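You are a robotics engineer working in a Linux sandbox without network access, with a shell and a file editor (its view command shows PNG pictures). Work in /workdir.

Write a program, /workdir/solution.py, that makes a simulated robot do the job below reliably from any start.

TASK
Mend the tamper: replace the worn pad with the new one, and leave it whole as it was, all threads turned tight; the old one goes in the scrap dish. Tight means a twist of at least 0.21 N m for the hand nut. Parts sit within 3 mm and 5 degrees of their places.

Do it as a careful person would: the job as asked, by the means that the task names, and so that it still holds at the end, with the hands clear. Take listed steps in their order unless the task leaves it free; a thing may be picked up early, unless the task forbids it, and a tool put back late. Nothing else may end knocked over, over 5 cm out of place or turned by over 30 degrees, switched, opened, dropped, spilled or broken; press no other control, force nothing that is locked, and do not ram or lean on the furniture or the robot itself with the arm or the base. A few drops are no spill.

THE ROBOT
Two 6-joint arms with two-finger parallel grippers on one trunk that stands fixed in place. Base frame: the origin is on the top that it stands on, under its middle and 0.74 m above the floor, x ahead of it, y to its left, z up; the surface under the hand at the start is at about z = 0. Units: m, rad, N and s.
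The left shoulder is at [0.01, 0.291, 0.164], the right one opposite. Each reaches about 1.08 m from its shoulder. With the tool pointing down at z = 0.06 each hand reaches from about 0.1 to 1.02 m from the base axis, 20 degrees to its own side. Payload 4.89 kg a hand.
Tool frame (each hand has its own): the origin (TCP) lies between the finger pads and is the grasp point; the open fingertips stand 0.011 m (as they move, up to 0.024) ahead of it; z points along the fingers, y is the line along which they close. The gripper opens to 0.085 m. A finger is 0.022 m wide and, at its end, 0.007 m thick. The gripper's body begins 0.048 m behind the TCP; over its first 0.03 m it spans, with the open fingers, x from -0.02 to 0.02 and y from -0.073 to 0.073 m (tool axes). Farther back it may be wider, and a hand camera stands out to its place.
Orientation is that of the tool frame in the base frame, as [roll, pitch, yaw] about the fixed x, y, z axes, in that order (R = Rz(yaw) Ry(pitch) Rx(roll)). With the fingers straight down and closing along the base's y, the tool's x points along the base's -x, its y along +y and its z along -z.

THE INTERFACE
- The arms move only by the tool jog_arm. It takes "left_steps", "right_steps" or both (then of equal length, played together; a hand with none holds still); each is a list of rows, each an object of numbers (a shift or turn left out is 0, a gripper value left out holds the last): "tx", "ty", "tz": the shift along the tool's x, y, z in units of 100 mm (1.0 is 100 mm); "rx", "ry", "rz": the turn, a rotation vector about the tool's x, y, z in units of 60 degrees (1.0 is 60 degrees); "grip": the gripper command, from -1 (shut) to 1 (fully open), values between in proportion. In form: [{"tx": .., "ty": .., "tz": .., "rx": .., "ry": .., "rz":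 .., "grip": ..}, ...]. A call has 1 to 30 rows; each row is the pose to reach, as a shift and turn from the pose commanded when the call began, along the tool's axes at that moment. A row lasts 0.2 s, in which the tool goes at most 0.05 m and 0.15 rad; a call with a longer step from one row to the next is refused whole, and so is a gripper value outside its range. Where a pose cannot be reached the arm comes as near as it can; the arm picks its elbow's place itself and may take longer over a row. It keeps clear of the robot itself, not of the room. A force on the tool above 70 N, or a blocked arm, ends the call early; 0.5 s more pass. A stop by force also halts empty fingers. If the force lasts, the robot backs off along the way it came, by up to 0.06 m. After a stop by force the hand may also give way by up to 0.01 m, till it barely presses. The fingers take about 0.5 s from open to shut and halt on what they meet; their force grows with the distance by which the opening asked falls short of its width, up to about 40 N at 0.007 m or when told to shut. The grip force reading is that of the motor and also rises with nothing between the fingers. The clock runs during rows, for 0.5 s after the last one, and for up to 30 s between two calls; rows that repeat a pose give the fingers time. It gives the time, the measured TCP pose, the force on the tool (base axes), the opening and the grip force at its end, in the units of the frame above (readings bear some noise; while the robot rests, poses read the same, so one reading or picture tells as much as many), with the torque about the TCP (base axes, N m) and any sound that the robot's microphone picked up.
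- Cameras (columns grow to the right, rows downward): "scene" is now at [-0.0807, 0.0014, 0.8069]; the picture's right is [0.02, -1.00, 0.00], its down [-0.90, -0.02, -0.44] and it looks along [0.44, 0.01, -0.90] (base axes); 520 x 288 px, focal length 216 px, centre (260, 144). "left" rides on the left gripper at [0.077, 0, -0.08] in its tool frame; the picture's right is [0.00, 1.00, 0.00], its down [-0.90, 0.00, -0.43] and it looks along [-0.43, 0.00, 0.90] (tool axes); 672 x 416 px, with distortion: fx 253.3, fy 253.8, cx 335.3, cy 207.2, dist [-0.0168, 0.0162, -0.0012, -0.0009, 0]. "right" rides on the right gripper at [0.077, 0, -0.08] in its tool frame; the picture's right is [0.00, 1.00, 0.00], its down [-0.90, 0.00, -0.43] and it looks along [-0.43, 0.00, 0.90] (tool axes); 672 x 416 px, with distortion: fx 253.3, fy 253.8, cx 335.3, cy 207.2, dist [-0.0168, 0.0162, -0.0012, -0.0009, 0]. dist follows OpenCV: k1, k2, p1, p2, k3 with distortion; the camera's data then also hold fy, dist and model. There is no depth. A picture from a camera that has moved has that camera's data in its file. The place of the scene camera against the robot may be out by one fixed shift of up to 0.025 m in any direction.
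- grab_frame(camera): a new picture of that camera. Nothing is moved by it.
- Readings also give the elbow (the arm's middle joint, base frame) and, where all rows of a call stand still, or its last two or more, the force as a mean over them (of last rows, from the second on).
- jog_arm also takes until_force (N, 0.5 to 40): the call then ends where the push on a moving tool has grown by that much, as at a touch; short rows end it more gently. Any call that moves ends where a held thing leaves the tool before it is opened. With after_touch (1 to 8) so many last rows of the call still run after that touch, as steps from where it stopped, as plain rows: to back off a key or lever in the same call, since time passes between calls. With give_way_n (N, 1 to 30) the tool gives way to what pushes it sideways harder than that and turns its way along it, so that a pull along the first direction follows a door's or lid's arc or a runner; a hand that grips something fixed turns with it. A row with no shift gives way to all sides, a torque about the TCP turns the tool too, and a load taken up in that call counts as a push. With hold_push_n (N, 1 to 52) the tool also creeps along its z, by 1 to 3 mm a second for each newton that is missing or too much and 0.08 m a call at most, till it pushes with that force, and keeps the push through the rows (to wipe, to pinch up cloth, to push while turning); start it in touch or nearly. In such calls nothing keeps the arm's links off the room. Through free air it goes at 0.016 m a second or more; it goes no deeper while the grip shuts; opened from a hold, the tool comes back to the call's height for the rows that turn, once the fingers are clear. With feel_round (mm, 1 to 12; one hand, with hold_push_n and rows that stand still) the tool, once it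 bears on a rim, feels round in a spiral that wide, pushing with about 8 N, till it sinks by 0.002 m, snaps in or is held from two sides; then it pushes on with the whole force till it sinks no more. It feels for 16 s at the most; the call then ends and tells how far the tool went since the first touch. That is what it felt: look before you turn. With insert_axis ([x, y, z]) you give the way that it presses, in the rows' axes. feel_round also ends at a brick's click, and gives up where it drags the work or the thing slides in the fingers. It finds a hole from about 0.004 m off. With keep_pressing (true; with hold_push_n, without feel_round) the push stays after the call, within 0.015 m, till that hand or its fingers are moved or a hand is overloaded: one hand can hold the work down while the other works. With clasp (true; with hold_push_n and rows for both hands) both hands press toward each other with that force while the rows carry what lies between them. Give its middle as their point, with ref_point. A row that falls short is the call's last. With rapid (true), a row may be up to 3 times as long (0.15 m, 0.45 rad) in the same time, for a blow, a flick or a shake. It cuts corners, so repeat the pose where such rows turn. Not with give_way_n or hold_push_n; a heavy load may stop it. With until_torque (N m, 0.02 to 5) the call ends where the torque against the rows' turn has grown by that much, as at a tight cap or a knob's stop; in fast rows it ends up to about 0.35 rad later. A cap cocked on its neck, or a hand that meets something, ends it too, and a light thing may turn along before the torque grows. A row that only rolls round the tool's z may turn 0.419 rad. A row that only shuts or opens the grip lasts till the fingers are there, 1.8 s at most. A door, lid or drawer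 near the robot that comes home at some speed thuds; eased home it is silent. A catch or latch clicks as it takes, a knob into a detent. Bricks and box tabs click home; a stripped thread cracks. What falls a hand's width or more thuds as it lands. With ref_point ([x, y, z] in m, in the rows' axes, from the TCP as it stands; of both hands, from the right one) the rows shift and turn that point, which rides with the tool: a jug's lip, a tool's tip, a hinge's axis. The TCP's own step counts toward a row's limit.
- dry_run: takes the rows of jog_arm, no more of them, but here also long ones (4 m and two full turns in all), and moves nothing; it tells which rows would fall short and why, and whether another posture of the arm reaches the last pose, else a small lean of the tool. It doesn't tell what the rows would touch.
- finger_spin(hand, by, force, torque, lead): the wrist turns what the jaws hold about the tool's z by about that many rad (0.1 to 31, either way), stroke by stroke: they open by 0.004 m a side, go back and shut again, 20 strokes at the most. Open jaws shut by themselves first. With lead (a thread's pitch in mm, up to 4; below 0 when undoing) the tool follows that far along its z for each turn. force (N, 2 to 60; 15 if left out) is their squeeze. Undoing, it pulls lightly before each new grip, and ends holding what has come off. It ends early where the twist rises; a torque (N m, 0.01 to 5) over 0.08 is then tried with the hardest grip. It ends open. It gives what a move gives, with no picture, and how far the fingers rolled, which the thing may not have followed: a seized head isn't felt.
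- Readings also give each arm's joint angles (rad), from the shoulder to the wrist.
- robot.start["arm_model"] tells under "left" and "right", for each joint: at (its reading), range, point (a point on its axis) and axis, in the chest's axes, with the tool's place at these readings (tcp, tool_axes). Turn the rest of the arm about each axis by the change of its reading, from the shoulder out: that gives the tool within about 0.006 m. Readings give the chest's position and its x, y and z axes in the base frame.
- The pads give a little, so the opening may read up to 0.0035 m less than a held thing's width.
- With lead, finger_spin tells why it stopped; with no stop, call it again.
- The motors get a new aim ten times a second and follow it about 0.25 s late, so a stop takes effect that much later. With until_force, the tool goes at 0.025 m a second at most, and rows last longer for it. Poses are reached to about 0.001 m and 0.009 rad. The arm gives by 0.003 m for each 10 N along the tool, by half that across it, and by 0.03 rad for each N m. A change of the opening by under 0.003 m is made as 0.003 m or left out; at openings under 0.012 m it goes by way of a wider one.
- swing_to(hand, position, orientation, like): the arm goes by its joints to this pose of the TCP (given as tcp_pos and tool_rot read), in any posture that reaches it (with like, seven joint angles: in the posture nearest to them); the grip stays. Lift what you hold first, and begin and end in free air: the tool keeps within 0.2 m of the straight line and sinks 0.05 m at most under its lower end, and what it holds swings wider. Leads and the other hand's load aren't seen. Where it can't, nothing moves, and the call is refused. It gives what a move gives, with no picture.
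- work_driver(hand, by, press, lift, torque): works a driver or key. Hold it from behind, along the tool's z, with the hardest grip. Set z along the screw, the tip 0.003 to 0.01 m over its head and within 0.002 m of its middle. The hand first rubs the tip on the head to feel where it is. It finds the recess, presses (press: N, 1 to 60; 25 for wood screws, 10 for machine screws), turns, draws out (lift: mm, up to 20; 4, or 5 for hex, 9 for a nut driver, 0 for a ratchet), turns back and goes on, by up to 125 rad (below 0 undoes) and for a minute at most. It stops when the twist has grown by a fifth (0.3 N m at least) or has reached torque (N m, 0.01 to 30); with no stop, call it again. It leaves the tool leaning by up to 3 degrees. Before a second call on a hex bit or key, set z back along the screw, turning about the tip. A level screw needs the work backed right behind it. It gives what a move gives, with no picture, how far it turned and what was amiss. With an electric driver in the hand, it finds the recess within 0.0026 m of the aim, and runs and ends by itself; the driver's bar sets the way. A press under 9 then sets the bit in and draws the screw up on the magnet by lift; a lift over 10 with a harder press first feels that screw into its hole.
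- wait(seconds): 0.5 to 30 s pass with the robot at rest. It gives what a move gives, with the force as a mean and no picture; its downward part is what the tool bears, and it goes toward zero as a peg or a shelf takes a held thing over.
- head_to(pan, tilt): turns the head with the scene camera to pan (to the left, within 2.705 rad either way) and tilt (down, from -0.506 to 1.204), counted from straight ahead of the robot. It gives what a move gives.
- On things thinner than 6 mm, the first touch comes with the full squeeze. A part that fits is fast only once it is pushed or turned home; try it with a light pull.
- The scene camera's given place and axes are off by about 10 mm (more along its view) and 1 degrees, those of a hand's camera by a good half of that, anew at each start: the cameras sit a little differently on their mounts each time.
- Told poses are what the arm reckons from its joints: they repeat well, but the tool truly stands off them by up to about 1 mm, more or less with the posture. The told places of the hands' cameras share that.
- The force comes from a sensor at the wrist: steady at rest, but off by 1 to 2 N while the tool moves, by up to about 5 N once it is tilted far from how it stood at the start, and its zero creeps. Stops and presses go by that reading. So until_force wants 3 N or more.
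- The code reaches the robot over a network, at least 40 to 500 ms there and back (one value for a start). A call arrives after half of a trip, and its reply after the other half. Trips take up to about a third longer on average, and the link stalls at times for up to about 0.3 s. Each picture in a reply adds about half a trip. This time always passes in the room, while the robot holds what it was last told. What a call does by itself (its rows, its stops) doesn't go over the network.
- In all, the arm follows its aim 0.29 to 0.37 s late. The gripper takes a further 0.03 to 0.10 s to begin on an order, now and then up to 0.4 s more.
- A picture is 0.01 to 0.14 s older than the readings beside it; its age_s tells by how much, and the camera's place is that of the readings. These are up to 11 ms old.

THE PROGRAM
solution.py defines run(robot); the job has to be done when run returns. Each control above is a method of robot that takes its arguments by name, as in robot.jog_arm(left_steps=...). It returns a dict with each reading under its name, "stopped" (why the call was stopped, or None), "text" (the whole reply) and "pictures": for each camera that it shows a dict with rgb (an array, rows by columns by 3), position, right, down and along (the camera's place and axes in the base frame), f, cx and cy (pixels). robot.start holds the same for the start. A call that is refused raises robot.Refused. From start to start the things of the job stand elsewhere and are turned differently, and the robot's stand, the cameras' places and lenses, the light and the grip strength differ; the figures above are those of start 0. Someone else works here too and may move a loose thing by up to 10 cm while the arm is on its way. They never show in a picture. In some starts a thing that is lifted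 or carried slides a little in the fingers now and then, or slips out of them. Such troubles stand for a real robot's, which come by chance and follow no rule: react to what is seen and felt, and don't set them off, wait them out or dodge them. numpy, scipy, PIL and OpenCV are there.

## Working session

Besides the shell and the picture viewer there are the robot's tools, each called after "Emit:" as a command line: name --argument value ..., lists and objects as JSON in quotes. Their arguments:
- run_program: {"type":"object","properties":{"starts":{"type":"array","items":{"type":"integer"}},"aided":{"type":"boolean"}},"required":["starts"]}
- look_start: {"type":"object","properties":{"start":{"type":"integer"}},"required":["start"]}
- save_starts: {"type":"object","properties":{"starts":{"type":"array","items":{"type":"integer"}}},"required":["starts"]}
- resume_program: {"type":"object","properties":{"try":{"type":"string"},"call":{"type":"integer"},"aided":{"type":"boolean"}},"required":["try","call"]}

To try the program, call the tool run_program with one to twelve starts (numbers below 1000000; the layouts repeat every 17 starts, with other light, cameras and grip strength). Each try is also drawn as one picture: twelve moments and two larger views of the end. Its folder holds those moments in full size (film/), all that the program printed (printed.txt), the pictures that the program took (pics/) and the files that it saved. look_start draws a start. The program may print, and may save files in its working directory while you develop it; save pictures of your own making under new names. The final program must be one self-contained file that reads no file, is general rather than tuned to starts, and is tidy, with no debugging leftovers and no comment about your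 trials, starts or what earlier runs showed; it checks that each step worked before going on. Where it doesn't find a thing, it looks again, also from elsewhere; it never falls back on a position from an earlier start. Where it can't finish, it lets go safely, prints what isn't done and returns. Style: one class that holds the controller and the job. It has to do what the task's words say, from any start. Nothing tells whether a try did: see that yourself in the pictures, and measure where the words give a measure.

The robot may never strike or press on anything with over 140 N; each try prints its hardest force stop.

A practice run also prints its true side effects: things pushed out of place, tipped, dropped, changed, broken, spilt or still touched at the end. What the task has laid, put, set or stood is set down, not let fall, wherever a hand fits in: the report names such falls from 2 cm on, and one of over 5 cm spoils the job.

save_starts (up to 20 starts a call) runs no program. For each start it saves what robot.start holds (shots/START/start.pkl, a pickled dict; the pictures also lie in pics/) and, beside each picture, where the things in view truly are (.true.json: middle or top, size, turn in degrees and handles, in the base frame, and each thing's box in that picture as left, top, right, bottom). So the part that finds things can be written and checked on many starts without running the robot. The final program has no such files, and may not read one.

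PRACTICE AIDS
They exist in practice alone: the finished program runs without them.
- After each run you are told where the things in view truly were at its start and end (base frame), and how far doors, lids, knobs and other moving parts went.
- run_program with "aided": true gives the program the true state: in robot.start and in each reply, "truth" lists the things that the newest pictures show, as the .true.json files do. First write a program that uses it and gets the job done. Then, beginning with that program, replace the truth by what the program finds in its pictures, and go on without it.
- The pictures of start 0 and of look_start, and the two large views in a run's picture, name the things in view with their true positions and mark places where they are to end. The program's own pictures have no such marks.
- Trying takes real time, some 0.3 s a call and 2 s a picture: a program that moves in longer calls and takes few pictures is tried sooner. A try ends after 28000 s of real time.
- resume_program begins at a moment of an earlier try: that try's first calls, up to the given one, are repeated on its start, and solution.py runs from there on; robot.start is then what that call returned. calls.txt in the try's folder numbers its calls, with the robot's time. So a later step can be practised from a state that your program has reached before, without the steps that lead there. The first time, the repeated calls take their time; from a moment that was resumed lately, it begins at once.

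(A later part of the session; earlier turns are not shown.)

View /workdir/v/last.png

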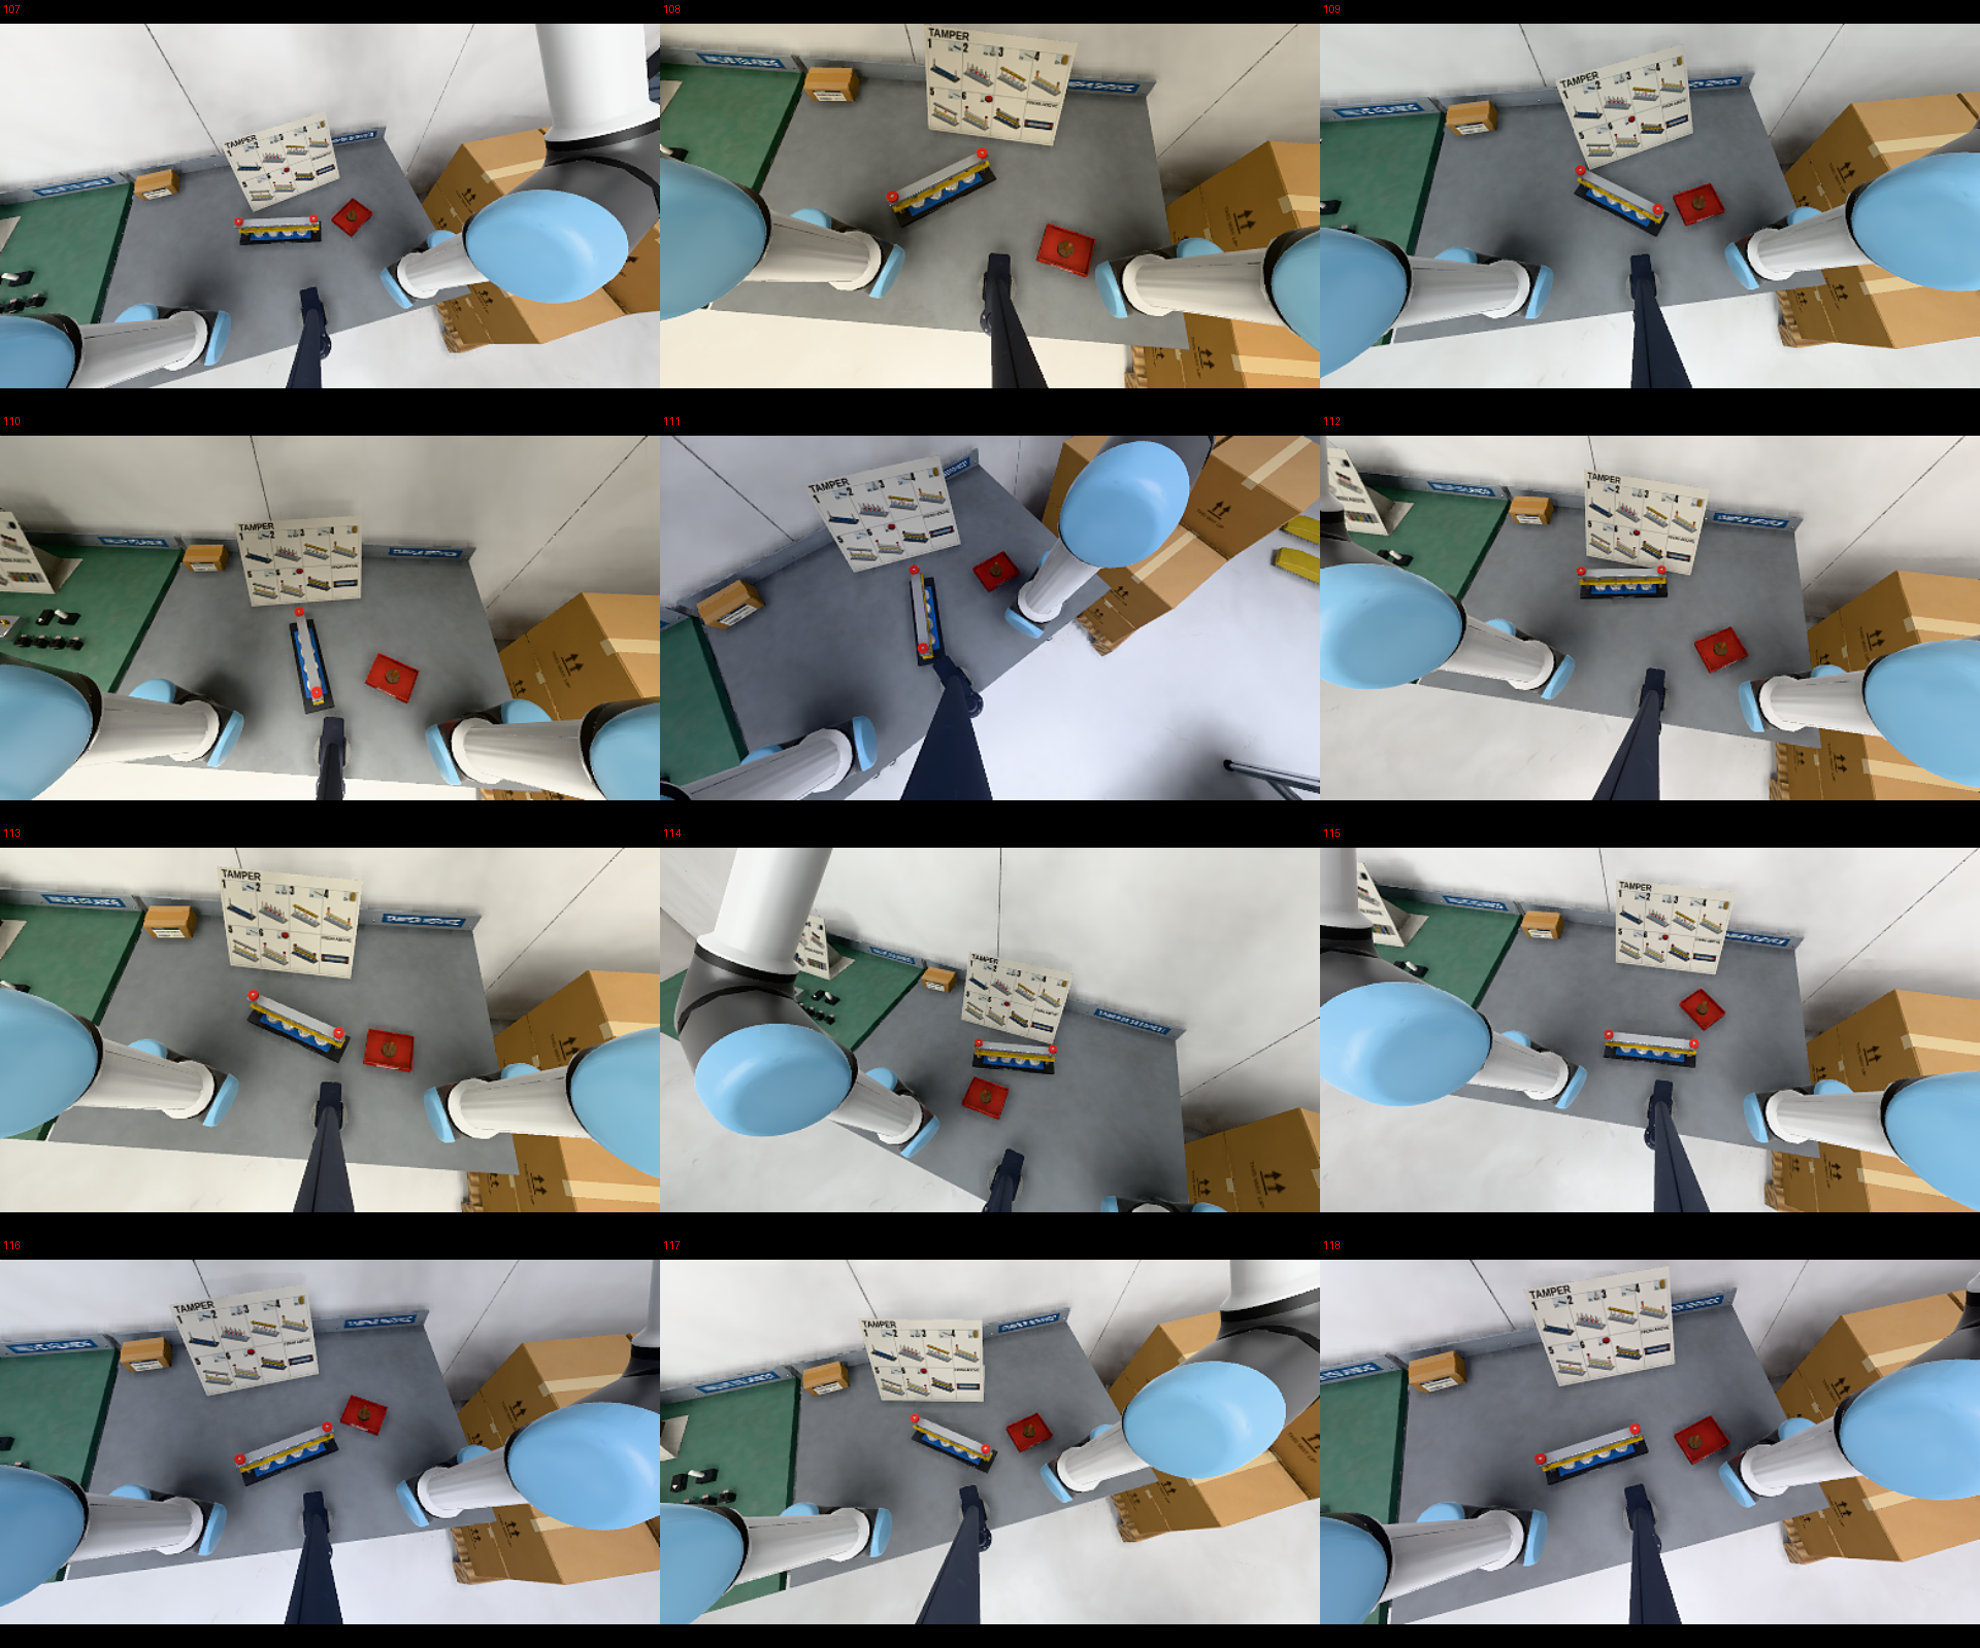

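```bash
cd /workdir; md5sum solution.py dev/final_022.py; python -m py_compile solution.py && echo ok; wc -l solution.py; ls
```

```text
613f677bae731c2a90920c47512a0756  solution.py
613f677bae731c2a90920c47512a0756  dev/final_022.py
ok
1484 solution.py
__pycache__
dev
pics
runs
shots
solution.py
src
src_v1
start0
v
```

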